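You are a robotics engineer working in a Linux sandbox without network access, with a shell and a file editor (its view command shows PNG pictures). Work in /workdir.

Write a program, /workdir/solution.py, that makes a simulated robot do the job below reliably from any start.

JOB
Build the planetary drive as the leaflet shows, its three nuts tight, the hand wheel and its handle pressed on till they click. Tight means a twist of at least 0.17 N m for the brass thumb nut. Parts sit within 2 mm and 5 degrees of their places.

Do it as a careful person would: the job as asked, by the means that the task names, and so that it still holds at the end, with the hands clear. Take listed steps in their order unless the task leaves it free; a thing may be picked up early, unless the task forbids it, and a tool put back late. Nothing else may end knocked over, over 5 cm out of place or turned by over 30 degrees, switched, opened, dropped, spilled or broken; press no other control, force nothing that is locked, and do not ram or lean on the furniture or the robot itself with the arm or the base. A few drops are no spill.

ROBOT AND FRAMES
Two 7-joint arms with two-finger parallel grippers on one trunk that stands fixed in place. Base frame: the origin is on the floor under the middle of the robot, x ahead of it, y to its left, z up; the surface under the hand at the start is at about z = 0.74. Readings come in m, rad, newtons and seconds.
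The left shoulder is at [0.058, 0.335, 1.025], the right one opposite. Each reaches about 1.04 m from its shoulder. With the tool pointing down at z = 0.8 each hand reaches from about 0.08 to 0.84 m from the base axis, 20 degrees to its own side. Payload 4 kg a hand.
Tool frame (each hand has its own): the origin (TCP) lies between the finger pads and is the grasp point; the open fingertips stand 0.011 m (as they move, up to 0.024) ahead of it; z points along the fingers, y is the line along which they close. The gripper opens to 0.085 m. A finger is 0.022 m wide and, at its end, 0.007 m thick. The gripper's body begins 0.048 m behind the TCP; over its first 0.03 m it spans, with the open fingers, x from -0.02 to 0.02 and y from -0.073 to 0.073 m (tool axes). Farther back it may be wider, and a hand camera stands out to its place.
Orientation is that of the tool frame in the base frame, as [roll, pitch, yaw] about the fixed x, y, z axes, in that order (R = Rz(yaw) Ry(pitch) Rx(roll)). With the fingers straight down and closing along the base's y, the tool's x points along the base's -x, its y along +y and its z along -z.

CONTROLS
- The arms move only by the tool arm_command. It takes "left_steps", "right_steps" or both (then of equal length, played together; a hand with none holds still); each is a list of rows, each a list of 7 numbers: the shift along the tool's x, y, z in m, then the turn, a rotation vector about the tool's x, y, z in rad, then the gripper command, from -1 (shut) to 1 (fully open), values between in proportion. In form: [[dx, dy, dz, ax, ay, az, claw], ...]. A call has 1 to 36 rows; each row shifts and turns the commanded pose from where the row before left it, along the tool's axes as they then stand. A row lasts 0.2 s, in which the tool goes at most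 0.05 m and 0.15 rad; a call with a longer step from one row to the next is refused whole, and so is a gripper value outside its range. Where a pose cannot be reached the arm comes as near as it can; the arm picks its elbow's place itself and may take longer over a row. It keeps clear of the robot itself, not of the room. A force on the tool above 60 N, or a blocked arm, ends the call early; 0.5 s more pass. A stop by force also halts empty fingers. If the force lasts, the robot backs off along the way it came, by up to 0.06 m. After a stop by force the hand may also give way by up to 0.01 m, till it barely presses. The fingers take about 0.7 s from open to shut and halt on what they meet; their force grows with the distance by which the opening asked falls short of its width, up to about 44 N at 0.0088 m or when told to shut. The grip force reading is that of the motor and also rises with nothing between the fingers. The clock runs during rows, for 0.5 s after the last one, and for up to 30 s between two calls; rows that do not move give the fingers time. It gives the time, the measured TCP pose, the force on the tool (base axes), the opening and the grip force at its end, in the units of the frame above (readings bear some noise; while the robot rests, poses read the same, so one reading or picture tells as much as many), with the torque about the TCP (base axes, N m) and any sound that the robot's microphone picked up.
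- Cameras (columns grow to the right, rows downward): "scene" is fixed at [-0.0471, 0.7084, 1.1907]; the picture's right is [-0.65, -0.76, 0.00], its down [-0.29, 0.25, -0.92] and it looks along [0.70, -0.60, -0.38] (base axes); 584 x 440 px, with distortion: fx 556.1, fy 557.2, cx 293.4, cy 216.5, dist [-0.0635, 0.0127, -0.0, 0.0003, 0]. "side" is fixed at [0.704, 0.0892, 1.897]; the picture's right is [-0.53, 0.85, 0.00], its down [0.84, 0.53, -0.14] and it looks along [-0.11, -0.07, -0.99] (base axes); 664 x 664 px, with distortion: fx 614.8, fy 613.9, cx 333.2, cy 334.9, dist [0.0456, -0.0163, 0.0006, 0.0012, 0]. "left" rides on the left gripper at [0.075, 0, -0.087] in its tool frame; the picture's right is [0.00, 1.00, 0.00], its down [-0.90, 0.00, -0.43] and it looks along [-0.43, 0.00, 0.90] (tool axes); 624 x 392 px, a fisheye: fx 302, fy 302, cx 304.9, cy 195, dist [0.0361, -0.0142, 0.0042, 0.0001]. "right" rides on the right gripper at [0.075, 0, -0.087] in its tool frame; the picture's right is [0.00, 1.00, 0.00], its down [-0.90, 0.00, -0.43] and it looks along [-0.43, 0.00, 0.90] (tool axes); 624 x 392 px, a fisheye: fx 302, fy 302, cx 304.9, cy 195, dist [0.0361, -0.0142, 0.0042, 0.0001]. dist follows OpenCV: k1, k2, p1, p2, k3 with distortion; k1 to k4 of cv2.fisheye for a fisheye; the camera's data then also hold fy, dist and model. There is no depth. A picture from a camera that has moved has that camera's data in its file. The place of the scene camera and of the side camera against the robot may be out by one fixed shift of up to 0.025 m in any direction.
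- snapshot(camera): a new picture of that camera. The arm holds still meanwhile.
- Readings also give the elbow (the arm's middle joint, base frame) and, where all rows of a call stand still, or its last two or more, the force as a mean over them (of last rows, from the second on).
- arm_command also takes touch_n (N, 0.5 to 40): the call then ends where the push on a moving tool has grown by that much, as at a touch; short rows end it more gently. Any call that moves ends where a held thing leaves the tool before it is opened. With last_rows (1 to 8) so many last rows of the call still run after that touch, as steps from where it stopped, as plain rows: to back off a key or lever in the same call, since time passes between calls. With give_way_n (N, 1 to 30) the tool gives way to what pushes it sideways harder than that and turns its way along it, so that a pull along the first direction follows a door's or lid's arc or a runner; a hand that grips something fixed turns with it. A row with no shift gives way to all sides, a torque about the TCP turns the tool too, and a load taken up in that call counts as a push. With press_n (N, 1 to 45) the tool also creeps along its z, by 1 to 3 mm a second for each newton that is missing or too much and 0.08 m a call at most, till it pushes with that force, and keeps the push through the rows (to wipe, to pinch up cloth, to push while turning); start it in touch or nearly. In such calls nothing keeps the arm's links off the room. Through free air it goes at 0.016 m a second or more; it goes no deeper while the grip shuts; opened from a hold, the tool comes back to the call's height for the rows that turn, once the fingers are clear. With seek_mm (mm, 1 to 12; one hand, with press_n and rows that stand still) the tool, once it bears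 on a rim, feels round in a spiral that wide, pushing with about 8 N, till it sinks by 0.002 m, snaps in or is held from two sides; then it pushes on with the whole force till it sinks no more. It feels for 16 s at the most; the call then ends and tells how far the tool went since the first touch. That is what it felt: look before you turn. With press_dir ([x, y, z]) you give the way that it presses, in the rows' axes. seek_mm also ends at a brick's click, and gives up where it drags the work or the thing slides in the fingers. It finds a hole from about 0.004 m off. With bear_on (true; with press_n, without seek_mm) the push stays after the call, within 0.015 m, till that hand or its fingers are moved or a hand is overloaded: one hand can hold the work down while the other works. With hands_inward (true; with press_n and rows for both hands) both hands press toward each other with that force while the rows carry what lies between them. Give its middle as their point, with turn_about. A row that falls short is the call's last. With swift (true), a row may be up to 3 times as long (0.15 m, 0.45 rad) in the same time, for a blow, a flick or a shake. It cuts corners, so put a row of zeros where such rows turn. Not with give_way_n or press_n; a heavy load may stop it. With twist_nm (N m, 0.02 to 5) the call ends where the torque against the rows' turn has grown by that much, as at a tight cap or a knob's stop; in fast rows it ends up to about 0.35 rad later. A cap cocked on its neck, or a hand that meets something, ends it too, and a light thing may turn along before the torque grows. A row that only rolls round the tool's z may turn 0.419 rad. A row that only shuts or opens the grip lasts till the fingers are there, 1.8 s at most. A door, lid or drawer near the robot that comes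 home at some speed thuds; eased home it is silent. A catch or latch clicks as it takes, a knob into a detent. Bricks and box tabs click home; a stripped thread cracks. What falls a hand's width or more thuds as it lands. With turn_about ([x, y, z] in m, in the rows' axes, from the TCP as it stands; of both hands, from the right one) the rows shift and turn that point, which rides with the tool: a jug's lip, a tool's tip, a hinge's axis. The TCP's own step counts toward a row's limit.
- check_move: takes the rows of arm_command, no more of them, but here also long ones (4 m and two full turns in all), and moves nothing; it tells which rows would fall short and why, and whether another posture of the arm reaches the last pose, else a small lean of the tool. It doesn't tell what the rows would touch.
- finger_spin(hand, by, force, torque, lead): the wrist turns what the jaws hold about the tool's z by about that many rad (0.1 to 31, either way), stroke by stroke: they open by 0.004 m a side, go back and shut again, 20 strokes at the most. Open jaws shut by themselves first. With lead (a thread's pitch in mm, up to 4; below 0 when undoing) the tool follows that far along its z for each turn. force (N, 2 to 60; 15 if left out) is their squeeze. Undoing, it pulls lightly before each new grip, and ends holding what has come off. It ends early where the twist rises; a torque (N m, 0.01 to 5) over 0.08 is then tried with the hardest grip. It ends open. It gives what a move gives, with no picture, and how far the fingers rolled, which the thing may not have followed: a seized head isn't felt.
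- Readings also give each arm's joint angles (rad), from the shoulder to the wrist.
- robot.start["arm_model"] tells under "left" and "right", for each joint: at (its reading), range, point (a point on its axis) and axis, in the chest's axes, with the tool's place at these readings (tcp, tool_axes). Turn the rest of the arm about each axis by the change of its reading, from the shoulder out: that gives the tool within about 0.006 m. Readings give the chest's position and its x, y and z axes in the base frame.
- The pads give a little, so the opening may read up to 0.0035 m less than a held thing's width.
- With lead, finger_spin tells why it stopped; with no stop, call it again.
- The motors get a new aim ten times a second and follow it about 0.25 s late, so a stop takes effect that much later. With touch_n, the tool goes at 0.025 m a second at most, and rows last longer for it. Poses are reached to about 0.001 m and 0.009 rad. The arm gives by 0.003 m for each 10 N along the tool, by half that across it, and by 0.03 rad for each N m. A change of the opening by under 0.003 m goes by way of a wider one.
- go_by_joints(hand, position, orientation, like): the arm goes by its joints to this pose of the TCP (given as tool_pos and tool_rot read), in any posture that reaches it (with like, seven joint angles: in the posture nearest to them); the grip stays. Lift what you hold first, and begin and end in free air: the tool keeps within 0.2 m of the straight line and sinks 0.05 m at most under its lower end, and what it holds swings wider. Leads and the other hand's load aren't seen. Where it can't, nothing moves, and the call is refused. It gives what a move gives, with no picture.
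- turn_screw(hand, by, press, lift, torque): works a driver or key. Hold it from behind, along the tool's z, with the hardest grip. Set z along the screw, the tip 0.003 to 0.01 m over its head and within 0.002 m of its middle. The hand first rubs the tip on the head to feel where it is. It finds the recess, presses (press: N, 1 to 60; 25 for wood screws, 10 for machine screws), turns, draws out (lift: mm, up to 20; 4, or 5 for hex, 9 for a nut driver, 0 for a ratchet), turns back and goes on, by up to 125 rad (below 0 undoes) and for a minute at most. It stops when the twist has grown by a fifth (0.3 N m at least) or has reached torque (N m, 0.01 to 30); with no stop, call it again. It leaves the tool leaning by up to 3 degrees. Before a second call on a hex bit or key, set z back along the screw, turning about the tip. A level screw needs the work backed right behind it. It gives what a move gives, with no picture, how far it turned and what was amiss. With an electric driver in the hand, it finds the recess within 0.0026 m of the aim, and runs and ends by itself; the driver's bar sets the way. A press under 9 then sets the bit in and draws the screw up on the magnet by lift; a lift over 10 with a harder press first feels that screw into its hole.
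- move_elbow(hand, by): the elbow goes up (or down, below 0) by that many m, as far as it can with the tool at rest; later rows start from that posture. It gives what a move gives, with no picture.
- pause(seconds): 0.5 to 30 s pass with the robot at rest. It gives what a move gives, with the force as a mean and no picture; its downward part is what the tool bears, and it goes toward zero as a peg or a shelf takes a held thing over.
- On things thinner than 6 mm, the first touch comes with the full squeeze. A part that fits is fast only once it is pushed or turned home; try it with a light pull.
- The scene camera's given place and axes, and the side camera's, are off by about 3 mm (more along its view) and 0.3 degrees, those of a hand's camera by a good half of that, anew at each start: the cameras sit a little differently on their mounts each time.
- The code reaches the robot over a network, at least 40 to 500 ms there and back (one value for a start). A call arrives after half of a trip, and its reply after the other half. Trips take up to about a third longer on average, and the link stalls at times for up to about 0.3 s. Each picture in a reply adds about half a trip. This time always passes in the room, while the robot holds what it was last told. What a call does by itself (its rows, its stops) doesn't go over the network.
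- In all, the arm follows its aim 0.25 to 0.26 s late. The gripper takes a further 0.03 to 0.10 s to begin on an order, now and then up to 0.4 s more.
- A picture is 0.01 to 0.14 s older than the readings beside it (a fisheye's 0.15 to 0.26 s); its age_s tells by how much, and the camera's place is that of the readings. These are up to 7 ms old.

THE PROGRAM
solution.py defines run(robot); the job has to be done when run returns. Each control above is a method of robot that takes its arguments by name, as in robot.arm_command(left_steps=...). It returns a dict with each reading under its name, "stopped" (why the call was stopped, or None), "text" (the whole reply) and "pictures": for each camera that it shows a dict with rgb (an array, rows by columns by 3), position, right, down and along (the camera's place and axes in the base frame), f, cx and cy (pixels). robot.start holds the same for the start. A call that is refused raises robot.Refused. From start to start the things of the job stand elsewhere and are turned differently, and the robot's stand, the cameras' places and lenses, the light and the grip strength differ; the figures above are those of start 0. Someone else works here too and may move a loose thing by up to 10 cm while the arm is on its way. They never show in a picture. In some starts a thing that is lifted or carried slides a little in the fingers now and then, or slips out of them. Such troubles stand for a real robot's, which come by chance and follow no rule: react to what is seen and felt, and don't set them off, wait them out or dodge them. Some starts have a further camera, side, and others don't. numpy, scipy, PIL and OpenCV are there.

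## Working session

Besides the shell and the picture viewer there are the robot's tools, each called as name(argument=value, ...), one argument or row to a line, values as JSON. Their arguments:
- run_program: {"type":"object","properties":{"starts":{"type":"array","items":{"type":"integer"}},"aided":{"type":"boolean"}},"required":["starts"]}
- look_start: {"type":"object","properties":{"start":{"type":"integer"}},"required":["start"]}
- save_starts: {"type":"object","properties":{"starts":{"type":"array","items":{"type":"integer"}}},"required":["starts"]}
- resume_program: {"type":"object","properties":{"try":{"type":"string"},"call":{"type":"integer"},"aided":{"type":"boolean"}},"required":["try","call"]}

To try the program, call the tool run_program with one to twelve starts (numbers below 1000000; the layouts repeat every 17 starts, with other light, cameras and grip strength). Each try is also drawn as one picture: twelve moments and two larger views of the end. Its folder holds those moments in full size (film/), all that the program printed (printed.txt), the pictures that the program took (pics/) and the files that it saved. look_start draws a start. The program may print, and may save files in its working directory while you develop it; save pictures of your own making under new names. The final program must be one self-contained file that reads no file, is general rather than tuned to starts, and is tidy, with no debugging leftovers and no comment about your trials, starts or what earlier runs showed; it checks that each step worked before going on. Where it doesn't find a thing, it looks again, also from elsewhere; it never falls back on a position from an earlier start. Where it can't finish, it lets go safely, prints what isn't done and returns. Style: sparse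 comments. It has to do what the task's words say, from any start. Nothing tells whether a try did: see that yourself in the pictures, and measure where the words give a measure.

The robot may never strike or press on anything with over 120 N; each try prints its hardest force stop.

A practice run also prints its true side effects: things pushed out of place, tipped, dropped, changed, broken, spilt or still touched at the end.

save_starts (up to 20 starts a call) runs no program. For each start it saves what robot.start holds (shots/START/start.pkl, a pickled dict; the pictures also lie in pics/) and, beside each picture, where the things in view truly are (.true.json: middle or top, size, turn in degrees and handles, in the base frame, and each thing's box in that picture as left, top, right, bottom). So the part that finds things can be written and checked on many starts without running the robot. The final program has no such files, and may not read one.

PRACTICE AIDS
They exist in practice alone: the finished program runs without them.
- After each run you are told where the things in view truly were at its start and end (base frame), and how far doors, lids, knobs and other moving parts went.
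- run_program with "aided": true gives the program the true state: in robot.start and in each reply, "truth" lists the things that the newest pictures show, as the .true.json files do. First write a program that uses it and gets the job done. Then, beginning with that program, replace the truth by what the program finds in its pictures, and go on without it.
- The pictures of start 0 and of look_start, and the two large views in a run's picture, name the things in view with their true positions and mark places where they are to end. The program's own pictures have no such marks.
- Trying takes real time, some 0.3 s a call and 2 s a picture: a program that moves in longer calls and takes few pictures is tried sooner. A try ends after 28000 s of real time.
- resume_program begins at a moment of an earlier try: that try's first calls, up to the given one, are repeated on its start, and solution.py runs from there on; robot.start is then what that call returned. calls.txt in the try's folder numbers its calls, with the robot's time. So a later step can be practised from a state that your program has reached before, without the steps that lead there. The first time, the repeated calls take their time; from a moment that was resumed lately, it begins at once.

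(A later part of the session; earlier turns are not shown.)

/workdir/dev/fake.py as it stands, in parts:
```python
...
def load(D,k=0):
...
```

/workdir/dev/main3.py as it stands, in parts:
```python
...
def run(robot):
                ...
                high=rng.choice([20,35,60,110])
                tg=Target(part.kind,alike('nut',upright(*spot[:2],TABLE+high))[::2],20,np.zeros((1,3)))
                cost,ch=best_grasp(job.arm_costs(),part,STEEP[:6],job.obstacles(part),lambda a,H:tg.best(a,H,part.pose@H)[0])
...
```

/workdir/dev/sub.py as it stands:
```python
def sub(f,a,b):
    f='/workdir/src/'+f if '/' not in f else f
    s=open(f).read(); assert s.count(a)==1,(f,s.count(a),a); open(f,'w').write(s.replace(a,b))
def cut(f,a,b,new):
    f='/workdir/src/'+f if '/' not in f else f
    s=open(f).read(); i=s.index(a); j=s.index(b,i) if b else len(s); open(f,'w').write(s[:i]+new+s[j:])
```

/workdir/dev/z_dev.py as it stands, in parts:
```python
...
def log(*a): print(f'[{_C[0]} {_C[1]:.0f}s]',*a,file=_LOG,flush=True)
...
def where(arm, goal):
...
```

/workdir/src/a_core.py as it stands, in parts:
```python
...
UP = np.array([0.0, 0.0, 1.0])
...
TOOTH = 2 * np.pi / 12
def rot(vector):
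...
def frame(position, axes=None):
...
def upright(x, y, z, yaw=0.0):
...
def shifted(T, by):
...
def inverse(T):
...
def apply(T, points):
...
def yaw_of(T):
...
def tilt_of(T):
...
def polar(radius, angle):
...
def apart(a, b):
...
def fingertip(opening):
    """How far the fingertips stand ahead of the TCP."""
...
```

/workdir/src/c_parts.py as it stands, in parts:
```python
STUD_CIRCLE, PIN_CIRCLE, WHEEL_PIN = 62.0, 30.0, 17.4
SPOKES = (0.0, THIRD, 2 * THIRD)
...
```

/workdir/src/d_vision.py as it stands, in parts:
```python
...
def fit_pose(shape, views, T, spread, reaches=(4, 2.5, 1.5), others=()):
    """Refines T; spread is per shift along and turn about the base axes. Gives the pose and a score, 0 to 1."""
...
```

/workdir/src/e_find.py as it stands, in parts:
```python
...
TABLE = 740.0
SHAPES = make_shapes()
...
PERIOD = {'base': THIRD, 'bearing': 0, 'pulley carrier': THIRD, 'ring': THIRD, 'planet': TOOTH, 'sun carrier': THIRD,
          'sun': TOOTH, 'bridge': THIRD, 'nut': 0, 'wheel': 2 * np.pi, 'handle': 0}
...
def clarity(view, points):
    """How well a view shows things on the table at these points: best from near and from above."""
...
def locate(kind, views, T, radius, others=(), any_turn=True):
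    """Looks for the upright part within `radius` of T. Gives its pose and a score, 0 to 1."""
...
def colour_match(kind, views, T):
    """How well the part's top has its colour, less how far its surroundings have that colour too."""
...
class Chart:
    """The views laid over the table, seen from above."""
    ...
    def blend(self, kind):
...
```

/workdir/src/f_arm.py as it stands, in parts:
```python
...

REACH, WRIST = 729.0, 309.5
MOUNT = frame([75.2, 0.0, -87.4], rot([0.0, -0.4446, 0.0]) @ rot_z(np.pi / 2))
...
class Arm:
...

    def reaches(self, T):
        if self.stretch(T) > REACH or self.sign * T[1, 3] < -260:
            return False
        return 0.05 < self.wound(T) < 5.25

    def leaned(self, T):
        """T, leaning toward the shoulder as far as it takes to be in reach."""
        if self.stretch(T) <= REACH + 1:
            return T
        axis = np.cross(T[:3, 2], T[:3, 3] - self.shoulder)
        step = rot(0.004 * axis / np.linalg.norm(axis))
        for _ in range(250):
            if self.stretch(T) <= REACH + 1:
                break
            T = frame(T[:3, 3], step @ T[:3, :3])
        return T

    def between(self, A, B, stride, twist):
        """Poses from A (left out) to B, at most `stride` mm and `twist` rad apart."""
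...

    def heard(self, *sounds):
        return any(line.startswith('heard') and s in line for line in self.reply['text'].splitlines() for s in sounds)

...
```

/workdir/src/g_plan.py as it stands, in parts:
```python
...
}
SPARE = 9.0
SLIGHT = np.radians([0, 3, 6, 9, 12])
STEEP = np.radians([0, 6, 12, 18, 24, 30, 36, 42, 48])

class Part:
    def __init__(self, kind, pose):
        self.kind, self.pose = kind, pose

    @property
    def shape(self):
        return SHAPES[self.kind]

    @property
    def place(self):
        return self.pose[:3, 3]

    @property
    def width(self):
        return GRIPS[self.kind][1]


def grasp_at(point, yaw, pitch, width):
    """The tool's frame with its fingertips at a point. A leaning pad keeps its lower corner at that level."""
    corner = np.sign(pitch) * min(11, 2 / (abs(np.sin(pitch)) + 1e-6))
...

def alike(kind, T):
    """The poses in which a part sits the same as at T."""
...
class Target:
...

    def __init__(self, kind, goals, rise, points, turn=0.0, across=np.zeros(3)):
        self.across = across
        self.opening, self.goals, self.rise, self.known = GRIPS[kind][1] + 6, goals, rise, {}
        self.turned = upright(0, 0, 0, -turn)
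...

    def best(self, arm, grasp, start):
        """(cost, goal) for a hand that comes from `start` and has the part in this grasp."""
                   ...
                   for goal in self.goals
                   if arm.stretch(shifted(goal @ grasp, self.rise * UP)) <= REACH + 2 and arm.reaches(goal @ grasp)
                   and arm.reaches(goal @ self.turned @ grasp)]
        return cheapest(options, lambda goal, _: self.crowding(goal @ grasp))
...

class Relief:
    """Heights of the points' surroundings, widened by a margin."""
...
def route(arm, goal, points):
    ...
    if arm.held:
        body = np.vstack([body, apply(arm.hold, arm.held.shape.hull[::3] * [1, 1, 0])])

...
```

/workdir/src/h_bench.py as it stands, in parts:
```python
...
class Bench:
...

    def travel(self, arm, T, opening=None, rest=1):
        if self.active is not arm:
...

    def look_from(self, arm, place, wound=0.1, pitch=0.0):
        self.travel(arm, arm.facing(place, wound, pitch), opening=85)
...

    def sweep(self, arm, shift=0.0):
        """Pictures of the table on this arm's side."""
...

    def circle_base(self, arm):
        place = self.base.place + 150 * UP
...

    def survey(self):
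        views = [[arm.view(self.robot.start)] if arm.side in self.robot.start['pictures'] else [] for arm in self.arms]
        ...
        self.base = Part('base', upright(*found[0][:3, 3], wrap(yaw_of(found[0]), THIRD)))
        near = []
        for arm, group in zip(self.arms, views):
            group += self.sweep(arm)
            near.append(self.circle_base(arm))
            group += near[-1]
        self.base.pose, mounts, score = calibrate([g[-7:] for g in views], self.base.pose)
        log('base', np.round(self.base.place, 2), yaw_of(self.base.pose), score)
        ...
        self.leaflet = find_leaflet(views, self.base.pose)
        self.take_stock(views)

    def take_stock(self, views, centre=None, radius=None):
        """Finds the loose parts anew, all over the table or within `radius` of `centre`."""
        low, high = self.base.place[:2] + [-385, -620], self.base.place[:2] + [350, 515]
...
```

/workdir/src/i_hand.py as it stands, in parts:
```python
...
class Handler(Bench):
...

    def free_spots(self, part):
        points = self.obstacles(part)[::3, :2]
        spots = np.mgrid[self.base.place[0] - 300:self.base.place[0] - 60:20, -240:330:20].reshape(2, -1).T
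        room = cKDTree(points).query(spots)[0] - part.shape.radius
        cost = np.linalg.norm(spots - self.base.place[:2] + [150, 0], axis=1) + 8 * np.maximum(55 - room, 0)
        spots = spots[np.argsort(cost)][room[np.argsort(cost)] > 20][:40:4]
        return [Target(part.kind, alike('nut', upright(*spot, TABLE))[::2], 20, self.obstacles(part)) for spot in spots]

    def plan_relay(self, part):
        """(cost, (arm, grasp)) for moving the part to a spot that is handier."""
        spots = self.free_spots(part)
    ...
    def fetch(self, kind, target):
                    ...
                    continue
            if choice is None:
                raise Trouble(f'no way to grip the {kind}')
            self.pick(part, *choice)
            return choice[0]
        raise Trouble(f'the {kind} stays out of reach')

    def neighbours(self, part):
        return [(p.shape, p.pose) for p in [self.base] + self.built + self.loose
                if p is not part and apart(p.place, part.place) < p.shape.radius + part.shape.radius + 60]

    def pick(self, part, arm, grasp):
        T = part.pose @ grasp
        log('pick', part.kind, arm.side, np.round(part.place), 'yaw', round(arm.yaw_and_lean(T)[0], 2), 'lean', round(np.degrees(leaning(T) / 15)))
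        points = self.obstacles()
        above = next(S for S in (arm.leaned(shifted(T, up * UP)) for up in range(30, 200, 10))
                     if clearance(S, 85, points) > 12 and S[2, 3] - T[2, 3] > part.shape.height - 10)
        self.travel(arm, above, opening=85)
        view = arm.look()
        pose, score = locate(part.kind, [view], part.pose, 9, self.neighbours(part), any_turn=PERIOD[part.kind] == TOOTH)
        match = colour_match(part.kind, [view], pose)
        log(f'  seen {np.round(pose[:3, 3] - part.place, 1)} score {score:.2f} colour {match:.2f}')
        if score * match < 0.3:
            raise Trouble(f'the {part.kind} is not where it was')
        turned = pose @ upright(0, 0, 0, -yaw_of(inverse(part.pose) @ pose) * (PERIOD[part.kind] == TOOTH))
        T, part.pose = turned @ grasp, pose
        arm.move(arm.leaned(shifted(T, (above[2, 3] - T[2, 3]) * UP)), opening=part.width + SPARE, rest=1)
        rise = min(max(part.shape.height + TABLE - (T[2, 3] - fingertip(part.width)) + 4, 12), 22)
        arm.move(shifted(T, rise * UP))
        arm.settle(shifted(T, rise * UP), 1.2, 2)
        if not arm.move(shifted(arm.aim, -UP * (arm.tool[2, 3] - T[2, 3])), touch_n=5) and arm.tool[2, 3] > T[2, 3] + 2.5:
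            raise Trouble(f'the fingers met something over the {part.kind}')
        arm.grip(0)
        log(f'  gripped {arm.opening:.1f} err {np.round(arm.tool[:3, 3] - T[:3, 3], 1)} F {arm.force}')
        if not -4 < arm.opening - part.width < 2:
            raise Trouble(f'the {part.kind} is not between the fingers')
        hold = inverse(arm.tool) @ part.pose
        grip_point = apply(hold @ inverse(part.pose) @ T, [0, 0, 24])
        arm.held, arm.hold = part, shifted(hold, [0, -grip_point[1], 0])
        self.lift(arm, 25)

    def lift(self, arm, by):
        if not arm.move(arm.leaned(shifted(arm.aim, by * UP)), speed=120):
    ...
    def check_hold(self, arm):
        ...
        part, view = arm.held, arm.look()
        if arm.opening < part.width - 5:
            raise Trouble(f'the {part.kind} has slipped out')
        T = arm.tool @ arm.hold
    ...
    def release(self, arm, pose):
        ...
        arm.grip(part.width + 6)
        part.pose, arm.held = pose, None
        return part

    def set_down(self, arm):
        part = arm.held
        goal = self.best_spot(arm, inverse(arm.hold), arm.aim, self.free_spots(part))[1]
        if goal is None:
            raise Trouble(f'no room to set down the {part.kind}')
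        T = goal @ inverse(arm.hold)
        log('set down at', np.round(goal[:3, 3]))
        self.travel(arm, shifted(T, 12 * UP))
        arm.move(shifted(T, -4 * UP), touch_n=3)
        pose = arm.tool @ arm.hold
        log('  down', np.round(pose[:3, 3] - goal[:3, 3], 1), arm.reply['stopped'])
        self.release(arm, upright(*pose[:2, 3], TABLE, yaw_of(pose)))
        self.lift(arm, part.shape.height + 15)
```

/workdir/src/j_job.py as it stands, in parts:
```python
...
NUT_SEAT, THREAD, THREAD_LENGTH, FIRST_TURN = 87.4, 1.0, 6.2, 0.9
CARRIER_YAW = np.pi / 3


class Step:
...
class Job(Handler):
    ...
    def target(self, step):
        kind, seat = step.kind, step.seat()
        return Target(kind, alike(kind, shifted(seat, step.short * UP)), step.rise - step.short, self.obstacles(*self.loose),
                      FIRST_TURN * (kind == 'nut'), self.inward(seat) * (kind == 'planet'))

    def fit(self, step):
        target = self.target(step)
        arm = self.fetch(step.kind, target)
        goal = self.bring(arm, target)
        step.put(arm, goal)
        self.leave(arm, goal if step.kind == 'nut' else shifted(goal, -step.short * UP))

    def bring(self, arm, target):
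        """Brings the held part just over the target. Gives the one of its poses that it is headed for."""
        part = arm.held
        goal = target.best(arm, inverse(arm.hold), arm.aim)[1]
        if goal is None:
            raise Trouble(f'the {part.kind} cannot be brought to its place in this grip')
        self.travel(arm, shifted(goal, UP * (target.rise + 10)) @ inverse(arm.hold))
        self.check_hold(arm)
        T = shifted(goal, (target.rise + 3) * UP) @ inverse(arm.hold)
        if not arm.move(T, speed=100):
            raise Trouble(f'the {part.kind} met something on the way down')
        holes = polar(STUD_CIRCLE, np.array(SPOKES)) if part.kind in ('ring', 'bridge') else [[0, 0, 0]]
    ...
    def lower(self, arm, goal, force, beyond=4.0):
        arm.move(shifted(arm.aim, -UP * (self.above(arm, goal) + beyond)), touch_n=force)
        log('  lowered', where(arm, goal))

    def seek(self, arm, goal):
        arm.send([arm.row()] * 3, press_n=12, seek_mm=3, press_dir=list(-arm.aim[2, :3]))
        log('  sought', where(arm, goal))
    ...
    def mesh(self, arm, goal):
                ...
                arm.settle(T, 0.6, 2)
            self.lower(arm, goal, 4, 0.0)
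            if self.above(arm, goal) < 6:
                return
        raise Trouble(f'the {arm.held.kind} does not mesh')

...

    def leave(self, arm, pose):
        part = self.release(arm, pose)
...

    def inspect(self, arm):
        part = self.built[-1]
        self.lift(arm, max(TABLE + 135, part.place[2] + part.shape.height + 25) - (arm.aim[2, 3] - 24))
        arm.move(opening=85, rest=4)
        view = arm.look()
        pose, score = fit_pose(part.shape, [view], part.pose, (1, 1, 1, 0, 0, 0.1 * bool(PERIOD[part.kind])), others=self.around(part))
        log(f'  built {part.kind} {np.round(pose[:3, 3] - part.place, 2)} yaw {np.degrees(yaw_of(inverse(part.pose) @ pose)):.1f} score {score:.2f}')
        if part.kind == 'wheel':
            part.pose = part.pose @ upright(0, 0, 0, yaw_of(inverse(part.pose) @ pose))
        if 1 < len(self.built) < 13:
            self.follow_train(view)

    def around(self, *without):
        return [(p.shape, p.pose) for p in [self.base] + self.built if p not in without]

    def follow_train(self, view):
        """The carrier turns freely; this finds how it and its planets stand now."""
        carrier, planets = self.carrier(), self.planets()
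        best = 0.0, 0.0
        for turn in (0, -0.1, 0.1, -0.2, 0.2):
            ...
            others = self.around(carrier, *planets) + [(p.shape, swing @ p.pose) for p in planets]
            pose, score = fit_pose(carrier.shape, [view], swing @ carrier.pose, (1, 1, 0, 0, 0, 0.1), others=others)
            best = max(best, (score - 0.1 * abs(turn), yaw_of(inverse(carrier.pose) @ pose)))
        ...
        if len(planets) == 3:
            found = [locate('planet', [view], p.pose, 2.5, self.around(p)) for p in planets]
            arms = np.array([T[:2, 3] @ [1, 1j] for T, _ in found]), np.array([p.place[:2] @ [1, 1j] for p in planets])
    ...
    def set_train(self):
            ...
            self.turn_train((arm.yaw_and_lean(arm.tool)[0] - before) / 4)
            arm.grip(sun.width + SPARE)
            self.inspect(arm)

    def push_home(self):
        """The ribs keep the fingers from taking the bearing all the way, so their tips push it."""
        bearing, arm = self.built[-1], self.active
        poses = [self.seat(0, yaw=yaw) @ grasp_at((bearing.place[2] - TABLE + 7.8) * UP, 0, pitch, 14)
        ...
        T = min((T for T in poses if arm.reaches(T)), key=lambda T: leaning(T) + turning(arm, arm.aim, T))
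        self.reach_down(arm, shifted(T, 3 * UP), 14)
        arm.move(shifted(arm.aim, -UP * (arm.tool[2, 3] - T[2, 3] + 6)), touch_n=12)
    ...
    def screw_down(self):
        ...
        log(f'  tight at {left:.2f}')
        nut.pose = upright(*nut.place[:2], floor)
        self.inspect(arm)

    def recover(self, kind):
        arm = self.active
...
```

```bash
cd /workdir; cp -r src bak/src_026pre; cat > /tmp/e1.py <<'EOF'
exec(open('/workdir/dev/sub.py').read())
# ---- arm
sub('f_arm.py',"REACH, WRIST = 729.0, 309.5","REACH, UPPER_ARM, FOREARM, WRIST = 729.0, 420.0, 315.0, 309.5")
cut('f_arm.py',"    def reaches(self, T):","    def leaned(",'''    def reaches(self, T):
        """Whether T is in reach with the elbow up and the wrist neither straight nor at a stop."""
        span = T[:3, 3] - WRIST * T[:3, 2] - self.shoulder
        length = np.linalg.norm(span)
        if length > REACH or self.sign * T[1, 3] < -260:
            return False
        side = np.array([-span[1], span[0], 0.0]) / np.hypot(*span[:2])
        dip = np.arccos(np.clip((length ** 2 + FOREARM ** 2 - UPPER_ARM ** 2) / (2 * length * FOREARM), -1, 1))
        sideways = side @ T[:3, 2]
        bend = np.arctan2(np.cross(side, span) @ T[:3, 2], span @ T[:3, 2]) - dip
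        return 0.2 < bend < 1.95 and abs(self.wound(T) - 2.65) < 2.6 - 0.6 * abs(sideways)

    def can_follow(self, *path):
        poses = [self.aim] + [T for A, B in zip((self.aim, *path), path) for T in self.between(A, B, 120, 0.5)]
        rows = [self.row(inverse(A) @ B) for A, B in zip(poses, poses[1:])]
        return 'fall short' not in self.robot.check_move(**{self.side + '_steps': rows})['text']

''')
sub('f_arm.py',"    def heard(self, *sounds):",'''    def has_lost(self):
        return self.held is not None and (self.opening < self.held.width - 5 or 'left the tool' in (self.reply['stopped'] or ''))

    def heard(self, *sounds):''')
# ---- plan
sub('g_plan.py',"SPARE = 9.0\n",'''# Where a fallen part can be taken across: (point, axis that the fingers close square to, width).
WAISTS = {
    'bearing': [(3.9 * UP, UP, 26)],
    'pulley carrier': [(7 * UP, UP, 39), (27 * UP, UP, 10)],
    'ring': [(polar(STUD_CIRCLE, a) + 17 * UP, UP, 18) for a in SPOKES],
    'planet': [(5.2 * UP, UP, 33), (14.5 * UP, UP, 16)],
    'sun carrier': [(5.2 * UP, UP, 33), (33 * UP, UP, 10)],
    'sun': [(5.2 * UP, UP, 33), (19 * UP, UP, 20), (33 * UP, UP, 10)],
    'bridge': [(polar(33, a) + 5 * UP, polar(1, a), 14) for a in SPOKES],
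    'nut': [(10 * UP, UP, 24)],
    'wheel': [(6 * UP, UP, 54)],
    'handle': [(16 * UP, UP, 19)],
}
SPARE = 9.0
''')
cut('g_plan.py',"class Part:","def grasp_at(",'''class Part:
    def __init__(self, kind, pose):
        self.kind, self.pose, self.shape = kind, pose, SHAPES[kind]
        self.width = GRIPS[kind][1] if kind in GRIPS else None

    @property
    def place(self):
        return self.pose[:3, 3]

    @property
    def middle(self):
        return apply(self.pose, self.shape.middle)

    @property
    def standing(self):
        return tilt_of(self.pose) < 0.01 and abs(self.place[2] - TABLE) < 0.1


''')
sub('g_plan.py',"def alike(kind, T):",'''def waist_grips(part):
    """(cost, tool pose, width) for each way of taking a fallen part with the fingers closing level."""
    for point, axis, width in WAISTS[part.kind]:
        point, axis = apply(part.pose, point), part.pose[:3, :3] @ axis
        for yaw in ROUND if abs(axis[2]) > 0.98 else np.arctan2(axis[1], axis[0]) + np.array([0, np.pi]):
            for pitch in np.radians(np.arange(-60, 49, 6)):
                for across, deep in ((0, 6), (0, 3.5), (4, 3.5), (7, 3), (8, 2)):
                    T = tool_frame(point, yaw, pitch) @ frame([-across * np.sign(pitch), 0, deep - fingertip(width)])
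                    if hand_corners(T, width)[:, 2].min() > TABLE + 1:
                        yield 0.1 * across - 0.1 * deep + 3 * pitch ** 2, T, width


def upright_pitch(hold):
    """The tool's pitch at which a part held so is upright."""
    return np.arctan2(-hold[0, 2], -hold[2, 2])


def resting(part, hold, pitch):
    """The tool's frame when, at this pitch, it has lowered the part onto the origin as far as the fingers let it."""
    T = tool_frame([0, 0, 0], 0, pitch)
    low = min(apply(T @ hold, part.shape.skin)[:, 2].min(), hand_corners(T, part.width)[:, 2].min() - 1)
    return shifted(T, -np.r_[apply(T @ hold, part.shape.middle)[:2], low])


def alike(kind, T):''')
sub('g_plan.py',"def __init__(self, kind, goals, rise, points, turn=0.0, across=np.zeros(3)):","def __init__(self, width, goals, rise, points, turn=0.0, across=np.zeros(3)):")
sub('g_plan.py',"= GRIPS[kind][1] + 6, goals","= width + 6, goals")
sub('g_plan.py',"arm.held.shape.hull[::3] * [1, 1, 0])])","arm.held.shape.skin[::len(arm.held.shape.skin) // 400 + 1])])")
sub('g_plan.py',"class Relief:",'''def best_waist_grip(arms, part, points):
    """The (cost, (arm, tool pose, width)) for taking a fallen part so that it can be turned as near to upright as may be."""
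    own = apply(part.pose, part.shape.skin)
    points = points[np.linalg.norm(points[:, :2] - part.place[:2], axis=1) < 400]
    options = []
    for cost, T, width in waist_grips(part):
        needed = upright_pitch(inverse(T) @ part.pose)
        pitch = np.clip(needed, -1.0, 0.73)
        cost += 3 * pitch ** 2 + 20 * abs(needed - pitch)
        options += [(cost + penalty, (arm, T, width)) for arm, penalty in arms]

    def extra(option, budget):
        arm, T, width = option
        if not arm.reaches(T):
            return np.inf
        cost = turning(arm, arm.aim, T) + crowding(T, width + SPARE, points)
        way = [shifted(T, up * UP) for up in (0, 6, 14, 28)]
        if cost >= budget or any(clearance(S, width + SPARE, np.vstack([own, points])) < 0.7 for S in way):
            return np.inf
        return cost if arm.can_follow(arm.leaned(shifted(T, 100 * UP)), T) else np.inf

    return cheapest(options, extra)


class Relief:''')
EOF
python /tmp/e1.py; python - <<'EOF'
import pickle,numpy as np
s=pickle.load(open('/workdir/shots/0/start.pkl','rb')); m=s['arm_model']['left']
P=np.array(m['point'])*1000; print(np.round(P,1)); print(np.linalg.norm(P[3]-P[1]),np.linalg.norm(P[5]-P[3]),np.linalg.norm(np.array(m['tcp'])*1000-P[5]))
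EOF
```

```text
[[  60.   330.  -128.4]
 [  57.6  334.8    0. ]
 [ 119.8  373.   197.4]
 [ 181.1  400.8  396.8]
 [ 336.   262.9  374.8]
 [ 416.4  195.1  362.6]
 [ 416.3  195.   195.1]]
420.7831864511699 314.40136768150353 309.50001615508836
```

```bash
cd /workdir; cat > /tmp/e2.py <<'EOF'
exec(open('/workdir/dev/sub.py').read())
sub('f_arm.py',"return 0.2 < bend < 1.95","return 0.05 < bend < 1.95")
sub('f_arm.py',"729.0, 420.0, 315.0, 309.5","729.0, 420.8, 314.4, 309.5")
# ---- bench
sub('h_bench.py',"    def travel(self,",'''    def missing(self):
        return [kind for kind, count in STOCK.items() for _ in range(count - sum(p.kind == kind for p in self.loose + self.built))]

    def neighbours(self, part):
        return [(p.shape, p.pose) for p in [self.base] + self.built + self.loose
                if p is not part and apart(p.place, part.place) < p.shape.radius + part.shape.radius + 60]

    def travel(self,''')
cut('h_bench.py',"    def look_from(self,","    def sweep(",'''    def clear_above(self, arm, T, gap):
        """The lowest pose over T that leaves the open hand this gap."""
        points = self.obstacles()
        for up in range(0, 300, 10):
            above = arm.leaned(shifted(T, up * UP))
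            if clearance(above, 85, points) > gap and hand_corners(above, 85)[:, 2].min() > TABLE + gap:
                return above
        raise Trouble('no room for the hand')

    def look_from(self, arm, place, wound=0.1, pitch=0.0):
        self.travel(arm, self.clear_above(arm, arm.facing(place, wound, pitch), 25), opening=85)
        return arm.look()

    def circle(self, place, height, arm=None):
        """Pictures of a place from four sides."""
        arm = arm or min(self.arms, key=lambda a: max(apart(place, a.shoulder), 660) - 40 * (a is self.active))
        over = np.array([*place[:2], TABLE + height])
        over -= polar(np.clip(apart(over, arm.shoulder) - 690, 0, 0.4 * height), arm.bearing(over))
        wounds = (0.1, 1.6, 3.1, 4.6)
        return [self.look_from(arm, over, wound) for wound in (wounds if arm.wound(arm.aim) < 2.5 else wounds[::-1])]

''')
cut('h_bench.py',"    def circle_base(","    def survey(","")
cut('h_bench.py',"        near = []\n","        self.base.pose, mounts",'''        for arm, group in zip(self.arms, views):
            group += self.sweep(arm) + self.circle(self.base.place, 150, arm)
''')
cut('h_bench.py',"    def take_stock(",None,'''    def chart(self, views, centre=None, radius=None):
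        """The table, or what lies within `radius` of `centre`, with the places of all known things closed."""
        low, high = self.base.place[:2] + [-385, -620], self.base.place[:2] + [350, 515]
        if centre is not None:
            low, high = centre[:2] - radius, centre[:2] + radius
        chart = Chart(views, low, high)
        chart.close(self.obstacles(), 7)
        return chart

    def take_stock(self, views):
        chart = self.chart(views)
        self.border = chart.border()
        for kind, count in STOCK.items():
            self.loose += [Part(kind, T) for T in chart.find(kind, count, self.border)]
        if self.border is not None:
            foreign = chart.open & (chart.points[..., 1] < self.border - 25) & (chart.blend('clutter') > 0.5)
            self.clutter = chart.points[foreign][::2] + 35 * UP

    def sight(self, part, views, any_turn=False):
        """Brings a standing part's pose up to date. False where it is not there."""
        views = sorted(views, key=lambda v: -clarity(v, part.place + polar(part.shape.radius, np.arange(6))).mean())[:3]
        pose, score = locate(part.kind, views, part.pose, 9, self.neighbours(part), any_turn or PERIOD[part.kind] == TOOTH)
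        match = colour_match(part.kind, views, pose)
        log(f'  seen {part.kind} {np.round(pose[:3, 3] - part.place, 1)} score {score:.2f} colour {match:.2f}')
        if score * match > 0.3:
            part.pose = pose
        return score * match > 0.3

    def trace(self, kind, views, centre, radius):
        """Looks for a missing part that may lie any way up, and takes a closer look at what it finds."""
        known = [(p.kind, p.pose) for p in [self.base] + self.built + self.loose]
        pose, score = find_stray(kind, views, known, centre, radius)
        if score > 0.1:
            part = Part(kind, pose)
            close = self.circle(part.middle, part.middle[2] - TABLE + 65 + part.shape.radius)
            pose, score = find_stray(kind, close, known, part.middle, part.shape.radius + 35)
            if score < 0.3:
                pose, score = part.pose, fit_freely(kind, views + close, part.pose, self.neighbours(part))[1]
            views = views + close
        log(f'  traced {kind} score {score:.2f}', pose is not None and f'at {np.round(pose[:3, 3], 1)} tilt {np.degrees(tilt_of(pose)):.0f}')
        if score < 0.3:
            return False
        part = Part(kind, pose)
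        if tilt_of(pose) < 0.12 and abs(pose[2, 3] - TABLE) < 3:
            part.pose = upright(*pose[:2, 3], TABLE, yaw_of(pose))
            self.sight(part, views, any_turn=True)
        self.loose.append(part)
        return True

    def look_round(self, views, centre, radius=140):
        """Checks the loose parts round `centre` and looks there for those that are missing."""
        for part in [p for p in self.loose if apart(p.place, centre) < radius + p.shape.radius]:
            if not (part.standing and self.sight(part, views)):
                self.loose.remove(part)
        for kind in self.missing():
            if not self.trace(kind, views, centre, radius):
                self.loose += [Part(kind, T) for T in self.chart(views, centre, radius + 40).find(kind, 1, self.border, 0.45)]

    def comb(self, shift):
        """Looks all over the table for the missing parts."""
        arms = sorted(self.arms, key=lambda arm: arm is not self.active)
        chart = self.chart([view for arm in arms for view in self.sweep(arm, shift)])
        for kind in self.missing():
            places = [T[:3, 3] for T in chart.find(kind, 1, self.border)] + list(chart.peaks(kind))
            for place in [p for p in places if self.border is None or p[1] > self.border - 120][:3]:
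                if kind in self.missing():
                    self.look_round(self.circle(place, 170), place, 70)


''')
# ---- hand
cut('i_hand.py',"    def free_spots(","    def plan_relay(",'''    def free_spots(self, part):
        points = self.obstacles(part)
        spots = np.mgrid[self.base.place[0] - 300:self.base.place[0] - 60:20, -240:330:20].reshape(2, -1).T
        room = cKDTree(points[::3, :2]).query(spots)[0] - part.shape.radius
        cost = np.linalg.norm(spots - self.base.place[:2] + [150, 0], axis=1) + 8 * np.maximum(55 - room, 0)
        spots = spots[np.argsort(cost)][room[np.argsort(cost)] > 20][:40:4]
        across = np.array([not part.standing, 0.0, 0.0])
        return [Target(part.width, alike('nut', upright(*spot, TABLE))[::2], 20, points, across=across) for spot in spots]

''')
cut('i_hand.py',"            if choice is None:\n","    def lift(self,",'''            if choice is None:
                return self.stand_up(part) and None
            self.pick(part, *choice)
            return choice[0]
        raise Trouble(f'the {kind} stays out of reach')

    def pick(self, part, arm, grasp):
        T, before = part.pose @ grasp, part.pose
        log('pick', part.kind, arm.side, np.round(part.place), 'yaw', round(arm.yaw_and_lean(T)[0], 2), 'lean', round(np.degrees(leaning(T) / 15)))
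        self.travel(arm, self.clear_above(arm, shifted(T, max(30, part.shape.height - 5) * UP), 12), opening=85)
        if not self.sight(part, [arm.look()]):
            raise Trouble(f'the {part.kind} is not where it was')
        turn = yaw_of(inverse(before) @ part.pose) * (PERIOD[part.kind] == TOOTH)
        self.seize(part, arm, part.pose @ upright(0, 0, 0, -turn) @ grasp)

    def seize(self, part, arm, T):
        """Goes down to T from above it, grips the part and lifts it."""
        arm.move(arm.leaned(shifted(T, (arm.aim[2, 3] - T[2, 3]) * UP)), opening=part.width + SPARE, rest=1)
        rise = np.clip(apply(part.pose, part.shape.skin)[:, 2].max() - hand_corners(T, part.width)[:, 2].min() + 4, 12, 22)
        arm.move(shifted(T, rise * UP))
        arm.settle(shifted(T, rise * UP), 1.2, 2)
        if not arm.move(shifted(arm.aim, -UP * (arm.tool[2, 3] - T[2, 3])), touch_n=5) and arm.tool[2, 3] > T[2, 3] + 2.5:
            raise Trouble(f'the fingers met something over the {part.kind}')
        arm.grip(0)
        log(f'  gripped {arm.opening:.1f} err {np.round(arm.tool[:3, 3] - T[:3, 3], 1)} F {arm.force}')
        if not -4 - 2 * (not part.standing) < arm.opening - part.width < 2:
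            raise Trouble(f'the {part.kind} is not between the fingers')
        hold = inverse(arm.tool) @ part.pose
        pad = apply(inverse(arm.tool) @ T, [0, 0, fingertip(part.width)]) * [1, 0, 1]
        square = rot(np.cross(hold[:3, 2], hold[:3, 2] * [1, 0, 1]))
        arm.held, arm.hold = part, frame(pad, square) @ shifted(hold, -apply(inverse(arm.tool) @ T, [0, 0, fingertip(part.width)]))
        self.lift(arm, 25)

    def stand_up(self, part):
        """Turns a fallen part upright, or as near to it as one grip allows, onto a free spot."""
        choice = best_waist_grip(self.arm_costs(), part, self.obstacles(part))[1]
        if choice is None:
            raise Trouble(f'no way to grip the {part.kind}')
        arm, T, part.width = choice
        log('stand up', part.kind, arm.side, np.round(part.place), f'tilt {np.degrees(tilt_of(part.pose)):.0f} wound {arm.wound(T):.1f} lean {np.degrees(leaning(T) / 15):.0f} width', part.width)
        self.travel(arm, self.clear_above(arm, shifted(T, 35 * UP), 8), part.width + SPARE)
        self.seize(part, arm, T)
        self.set_down(arm)

''')
cut('i_hand.py',"    def set_down(",None,'''    def set_down(self, arm):
        part, needed = arm.held, upright_pitch(arm.hold)
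        spots = self.free_spots(part)
        for limit in np.radians([58, 50, 42, 34, 20]):
            grasp = resting(part, arm.hold, np.clip(needed, -limit, limit))
            goal = self.best_spot(arm, grasp, arm.aim, spots)[1]
            if goal is not None and arm.can_follow(goal @ grasp):
                break
        else:
            raise Trouble(f'no room to set down the {part.kind}')
        T = goal @ grasp
        log('set down at', np.round(goal[:3, 3]), f'needed {np.degrees(needed):.0f} limit {np.degrees(limit):.0f} wound {arm.wound(T):.1f}')
        self.travel(arm, shifted(T, 12 * UP))
        arm.move(shifted(arm.aim, -UP * (arm.tool[2, 3] - T[2, 3] + 0.5)), touch_n=3)
        pose = arm.tool @ arm.hold
        log('  down', np.round(arm.tool[:3, 3] - T[:3, 3], 1), arm.reply['stopped'], arm.reply[arm.side + '_joint angles'])
        self.release(arm, upright(*pose[:2, 3], TABLE, yaw_of(pose)) if part.standing else pose)
        self.lift(arm, apply(pose, part.shape.skin)[:, 2].max() - TABLE + 15)


''')
EOF
python /tmp/e2.py; grep -n "stand_up(part) and None" src/i_hand.py
```

```text
53:                return self.stand_up(part) and None
```

```bash
cd /workdir; cat runs/02[0-5]*/log.txt | grep " built " | sed -e 's/.*built //' | python3 -c "
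import sys,re,collections,numpy as np
d=collections.defaultdict(list)
for l in sys.stdin:
    m=re.match(r'(.*?) \[(.*?)\] yaw (\S+) score (\S+)',l); d[m[1]].append([*map(float,m[2].split()),float(m[3]),float(m[4])])
for k,v in d.items():
    v=np.array(v); print(k,len(v),'xy',np.round(np.sort(np.hypot(v[:,0],v[:,1]))[-4:],1),'z',np.round(np.sort(v[:,2])[[0,-2,-1]],1),'score',np.sort(v[:,4])[:5],np.median(v[:,4]))
"; grep -h "built bearing\|pushed\|tight at" runs/02[01]*/log.txt | cut -c1-100 | head -40
```

```text
nut 20 xy [0.5 0.7 0.7 0.7] z [-0.2  1.   1.1] score [0.48 0.53 0.55 0.57 0.6 ] 0.62
wheel 4 xy [0.2 0.5 0.6 1. ] z [0.6 1.  1.5] score [0.37 0.48 0.51 0.56] 0.495
handle 4 xy [0.6 0.7 0.7 1.1] z [-0.1  0.4  0.6] score [0.49 0.57 0.59 0.59] 0.58
bearing 13 xy [0.8 0.8 0.8 1. ] z [0.2 1.2 1.4] score [0.54 0.62 0.69 0.73 0.74] 0.76
pulley carrier 10 xy [0.7 0.8 1.  1. ] z [-0.7  0.3  0.6] score [0.54 0.57 0.61 0.61 0.61] 0.61
ring 15 xy [0.7 0.8 0.9 1. ] z [-1.1  0.6  0.8] score [0.53 0.62 0.62 0.66 0.67] 0.67
planet 35 xy [1.2 1.3 1.3 1.4] z [-0.6  0.4  0.5] score [0.36 0.38 0.55 0.55 0.56] 0.6
sun carrier 5 xy [0.4 0.6 0.8 0.8] z [-0.5 -0.4  0.8] score [0.25 0.59 0.59 0.61 0.63] 0.59
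sun 7 xy [0.6 0.7 0.8 1.2] z [-1.   0.1  0.2] score [0.4  0.46 0.47 0.48 0.49] 0.48
bridge 4 xy [0.2 0.6 0.8 1.1] z [0.2 0.5 0.6] score [0.58 0.6  0.63 0.64] 0.615
[670 1228s]   tight at -0.07
[49 84s]   built bearing [0.14 0.03 0.49] yaw 0.0 score 0.76
[309 448s]   built bearing [ 0.3  -0.79  1.25] yaw 0.0 score 0.84
[313 454s]   pushed [0.9 0.  0.2] [-0.5 -0.5  6.4]
[385 621s]   tight at 0.06
[466 789s]   tight at 0.06
[548 973s]   tight at 0.05
[52 82s]   built bearing [ 0.32 -0.3   0.29] yaw 0.0 score 0.75
[311 419s]   built bearing [ 0.18 -0.98  1.06] yaw 0.0 score 0.79
[314 423s]   pushed [ 0.5  0.2 -0.7] [-1.5  0.3  5.8]
[411 632s]   tight at 0.81
[481 783s]   tight at 0.66
[561 955s]   tight at 0.76
[48 95s]   built bearing [-0.62  0.27  0.68] yaw 0.0 score 0.69
[53 91s]   built bearing [-0.2   0.15  0.35] yaw 0.0 score 0.73
[47 97s]   built bearing [ 0.41 -0.28  0.24] yaw 0.0 score 0.74
[47 96s]   built bearing [0.05 0.18 0.49] yaw 0.0 score 0.62
[290 519s]   built bearing [-0.81 -0.18  1.35] yaw 0.0 score 0.81
[293 525s]   pushed [ 0.3 -1.1  0.4] [1.3 1.2 6.6]
[404 771s]   tight at 0.30
[468 922s]   tight at 0.32
[553 1124s]   tight at 0.31
```

```bash
cd /workdir; cat > /tmp/e3.py <<'EOF'
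exec(open('/workdir/dev/sub.py').read())
sub('i_hand.py',"                return self.stand_up(part) and None\n","                self.stand_up(part)\n                continue\n")
cut('i_hand.py',"        pad = apply(inverse(arm.tool) @ T","        self.lift(arm, 25)",'''        pad = apply(inverse(arm.tool) @ T, [0, 0, fingertip(part.width)])
        square = rot(np.cross(hold[:3, 2], hold[:3, 2] * [1, 0, 1]))
        arm.held, arm.hold = part, frame(pad * [1, 0, 1], square) @ shifted(hold, -pad)
''')
sub('i_hand.py',"        if arm.opening < part.width - 5:\n","        if arm.has_lost():\n")
sub('i_hand.py',"        part.pose, arm.held = pose, None\n","        part.pose, part.width, arm.held = pose, GRIPS[part.kind][1], None\n")
sub('i_hand.py',"[:, 2].max() - TABLE + 15)\n","""[:, 2].max() - TABLE + 15)
        if not part.standing:
            self.look_round(self.circle(part.middle, 170), part.middle, 90)
""")
sub('i_hand.py',"    def lift(self, arm, by):",'''    def stand_all_up(self):
        for _ in range(6):
            fallen = [p for p in self.loose if not p.standing]
            if not fallen:
                return
            self.stand_up(fallen[0])
        raise Trouble(f'the {fallen[0].kind} does not stay upright')

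    def free_hand(self):
        """Leaves the working hand empty and clear of the work."""
        arm = self.active
        if arm.has_lost():
            self.loose.remove(arm.held)
            arm.held = None
        elif not arm.held and arm.asked < arm.opening - 1:
            arm.grip(min(arm.opening + 8, 85))
        if arm.tool[2, 3] < TABLE + 150:
            self.lift(arm, 35)
        if arm.held:
            self.set_down(arm)

    def lift(self, arm, by):''')
# ---- job
sub('j_job.py',"return Target(kind, alike(","return Target(GRIPS[kind][1], alike(")
cut('j_job.py',"    def fit(self, step):","        if goal is None:",'''    def fit(self, step):
        self.stand_all_up()
        target = self.target(step)
        arm = self.fetch(step.kind, target)
        goal = self.bring(arm, target)
        step.put(arm, goal)
        part = self.release(arm, goal if step.kind == 'nut' else shifted(goal, -step.short * UP))
        self.loose.remove(part)
        self.built.append(part)
        if not self.inspect(arm) and step.kind not in FASTENED:
            self.built.pop()
            raise Trouble(f'the {part.kind} is not seated')

    def bring(self, arm, target):
        """Brings the held part just over the target. Gives the one of its poses that it is headed for."""
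        part = arm.held
        goal = target.best(arm, shifted(inverse(arm.hold), 1.5 * UP), arm.aim, slack=0.1)[1]
''')
sub('j_job.py',"CARRIER_YAW = np.pi / 3\n","CARRIER_YAW = np.pi / 3\nFASTENED = ('nut', 'wheel', 'handle')\n")
sub('j_job.py',"        log('  lowered', where(arm, goal))\n","""        log('  lowered', where(arm, goal))
        if arm.has_lost():
            raise Trouble(f'the {arm.held.kind} has slipped out')
""")
sub('j_job.py',"            self.lower(arm, goal, 4, 0.0)\n","""            self.lower(arm, goal, 4, 0.0)
            if self.above(arm, goal) > 11.5:
                self.lower(arm, goal, 4, 0.0)
""")
cut('j_job.py',"    def leave(self,","    def around(",'''    def inspect(self, arm):
        """Draws back from the last part built and tells whether it is seen in its place."""
        part = self.built[-1]
        self.lift(arm, max(TABLE + 135, part.place[2] + part.shape.height + 25) - (arm.aim[2, 3] - 24))
        arm.move(opening=85, rest=4)
        views = [arm.look()]
        seated = self.seated(part, views)
        if seated or part.kind == 'planet':
            self.follow_train(views)
        return seated

    def seated(self, part, views):
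        pose, score = fit_pose(part.shape, views, part.pose, (1, 1, 1, 0, 0, 0.1 * bool(PERIOD[part.kind])), others=self.around(part))
        log(f'  built {part.kind} {np.round(pose[:3, 3] - part.place, 2)} yaw {np.degrees(yaw_of(inverse(part.pose) @ pose)):.1f} score {score:.2f}')
        if part.kind == 'wheel':
            part.pose = part.pose @ upright(0, 0, 0, yaw_of(inverse(part.pose) @ pose))
        return score > 0.35 and np.linalg.norm(pose[:3, 3] - part.place) < 2.5

''')
cut('j_job.py',"    def follow_train(","        best = 0.0, 0.0",'''    def follow_train(self, views):
        """The carrier turns freely; this finds how it and its planets stand now."""
        if len(self.built) < 2 or any(p.kind == 'bridge' for p in self.built):
            return
        carrier, planets = self.carrier(), self.planets()
''')
sub('j_job.py',"fit_pose(carrier.shape, [view],","fit_pose(carrier.shape, views,")
sub('j_job.py',"locate('planet', [view],","locate('planet', views,")
sub('j_job.py',"""            arm.grip(sun.width + SPARE)
            self.inspect(arm)
""","""            arm.grip(sun.width + SPARE)
            self.inspect(arm)
        if abs(self.carrier_turn()) > 0.06:
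            raise Trouble('the planets do not come to stand between the studs')
""")
cut('j_job.py',"        bearing, arm = self.built[-1], self.active","        self.reach_down(arm, shifted(T, 3 * UP), 14)",'''        poses = [self.seat(0, yaw=yaw) @ grasp_at((self.built[-1].place[2] - TABLE + 7.8) * UP, 0, pitch, 14)
                 for pitch in (0, 0.1, -0.1) for yaw in np.pi / 6 + np.arange(6) * np.pi / 3]
        _, (arm, T) = cheapest([(penalty + leaning(T) + turning(arm, arm.aim, T), (arm, T))
                                for arm, penalty in self.arm_costs() for T in poses if arm.reaches(T)], lambda *_: 0)
''')
sub('j_job.py',"        nut.pose = upright(*nut.place[:2], floor)\n","""        if left > 2.5:
            raise Trouble('the nut jams above its seat')
        nut.pose = upright(*nut.place[:2], floor)
""")
cut('j_job.py',"    def recover(",None,'''    def adopt(self, step, views):
        """Takes a part that is missing as built where it has fallen into its place."""
        part = Part(step.kind, step.seat())
        if PERIOD[part.kind] == TOOTH:
            part.pose = upright(*part.place, yaw_of(locate(part.kind, views, part.pose, 1, self.around())[0]))
        if self.seated(part, views) and colour_match(part.kind, views, part.pose) > 0.4:
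            self.built.append(part)
            self.follow_train(views)

    def recover(self, step, tries):
        """Looks over the place where something went wrong. `step` is the one still to be fitted, if any."""
        centre = apply(self.active.tool, [0, 0, 24])
        self.free_hand()
        views = self.circle(centre, 170)
        if apart(centre, self.base.place) < 120:
            self.follow_train(views)
            if step and step.kind in self.missing() and step.kind not in FASTENED:
                self.adopt(step, views)
        self.look_round(views, centre)
        if self.missing():
            self.comb((0, 70, -70)[tries % 3])

    def attempt(self, step):
        count = len(self.built)
        for tries in range(8):
            try:
                if tries:
                    self.recover(step if len(self.built) == count else None, tries)
                if len(self.built) == count:
                    self.fit(step)
                return step.finish and step.finish()
            except (Trouble, self.robot.Refused) as trouble:
                log('TROUBLE', trouble)
                reason = trouble
        raise reason
''')
sub('h_bench.py',"        self.take_stock(views)\n","        self.take_stock(views)\n        if self.missing():\n            self.comb(70)\n")
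sub('g_plan.py',"def best(self, arm, grasp, start):","def best(self, arm, grasp, start, slack=0.0):")
sub('g_plan.py',"""<= REACH + 2 and arm.reaches(goal @ grasp)
                   and arm.reaches(goal @ self.turned @ grasp)]""","""<= REACH + 2 + 20 * slack
                   and arm.reaches(goal @ grasp, slack) and arm.reaches(goal @ self.turned @ grasp, slack)]""")
sub('f_arm.py',"def reaches(self, T):","def reaches(self, T, slack=0.0):")
sub('f_arm.py',"if length > REACH or","if length > REACH + 20 * slack or")
sub('f_arm.py',"< 2.6 - 0.6 * abs(sideways)","< 2.6 + slack - 0.6 * abs(sideways)")
EOF
python /tmp/e3.py; sed -i 's/tg=Target(part.kind/tg=Target(part.width/' dev/main3.py
time python dev/fake.py 021_start35 021_start48 025_start52
```

```text
021_start35 [615. -10. 740.] 19
  bearin r c0 L0 g24/5 | pulley l c2 L0 g30/14 | ring l c2 L0 g30/4 | planet l c1 L0 g30/1 rad0 | planet l c1 L0 g30/1 rad0 | planet r c2 L0 g30/1 rad0 | sun ca r c1 L3 g12/11 | ring r c1 L0 g30/9 | planet r c1 L0 g30/1 rad0 | planet r c2 L3 g30/2 rad0 | planet r c4 L12 g22/2 rad0 | sun r c0 L0 g30/10 | bridge l c2 L0 g30/13 | bearin r c2 L0 g30/2 | nut r c0 L0 g30/12 | nut r c0 L0 g30/8 | nut r c0 L0 g30/8 relay30 | wheel r c1 L0 g30/7 | handle r c0 L0 g30/9
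021_start48 [665. -10. 740.] 19
  bearin r c0 L0 g25/5 | pulley l c2 L0 g30/14 | ring l c2 L0 g30/4 | planet l c1 L0 g30/1 rad0 | planet r c2 L0 g30/1 rad0 | planet r c1 L0 g30/1 rad0 | sun ca r c0 L0 g30/12 | ring r c1 L0 g30/9 | planet r c0 L0 g29/1 rad0 | planet r c1 L0 g30/1 relay18 rad0 | planet r c1 L0 g30/1 relay36 rad0 | sun r c0 L0 g30/10 | bridge l c2 L0 g30/13 | bearin r c2 L0 g9/2 | nut r c2 L9 g30/8 | nut l c2 L3 g17/8 | nut r c0 L0 g23/12 relay18 | wheel r c1 L0 g30/7 | handle r c0 L0 g30/9Traceback (most recent call last):
  File "/workdir/dev/fake.py", line 17, in <module>
    job=load(D); print(D,np.round(job.base.place),len(job.loose)); line=[]
  File "/workdir/dev/fake.py", line 10, in load
    job=Job(r); st=state(D,k)
                   ~~~~~^^^^^
  File "<string>", line 35, in state
FileNotFoundError: [Errno 2] No such file or directory: '/workdir/runs/025_start52/state_00.pkl'

real	0m3.824s
user	0m3.873s
sys	0m0.064s
```

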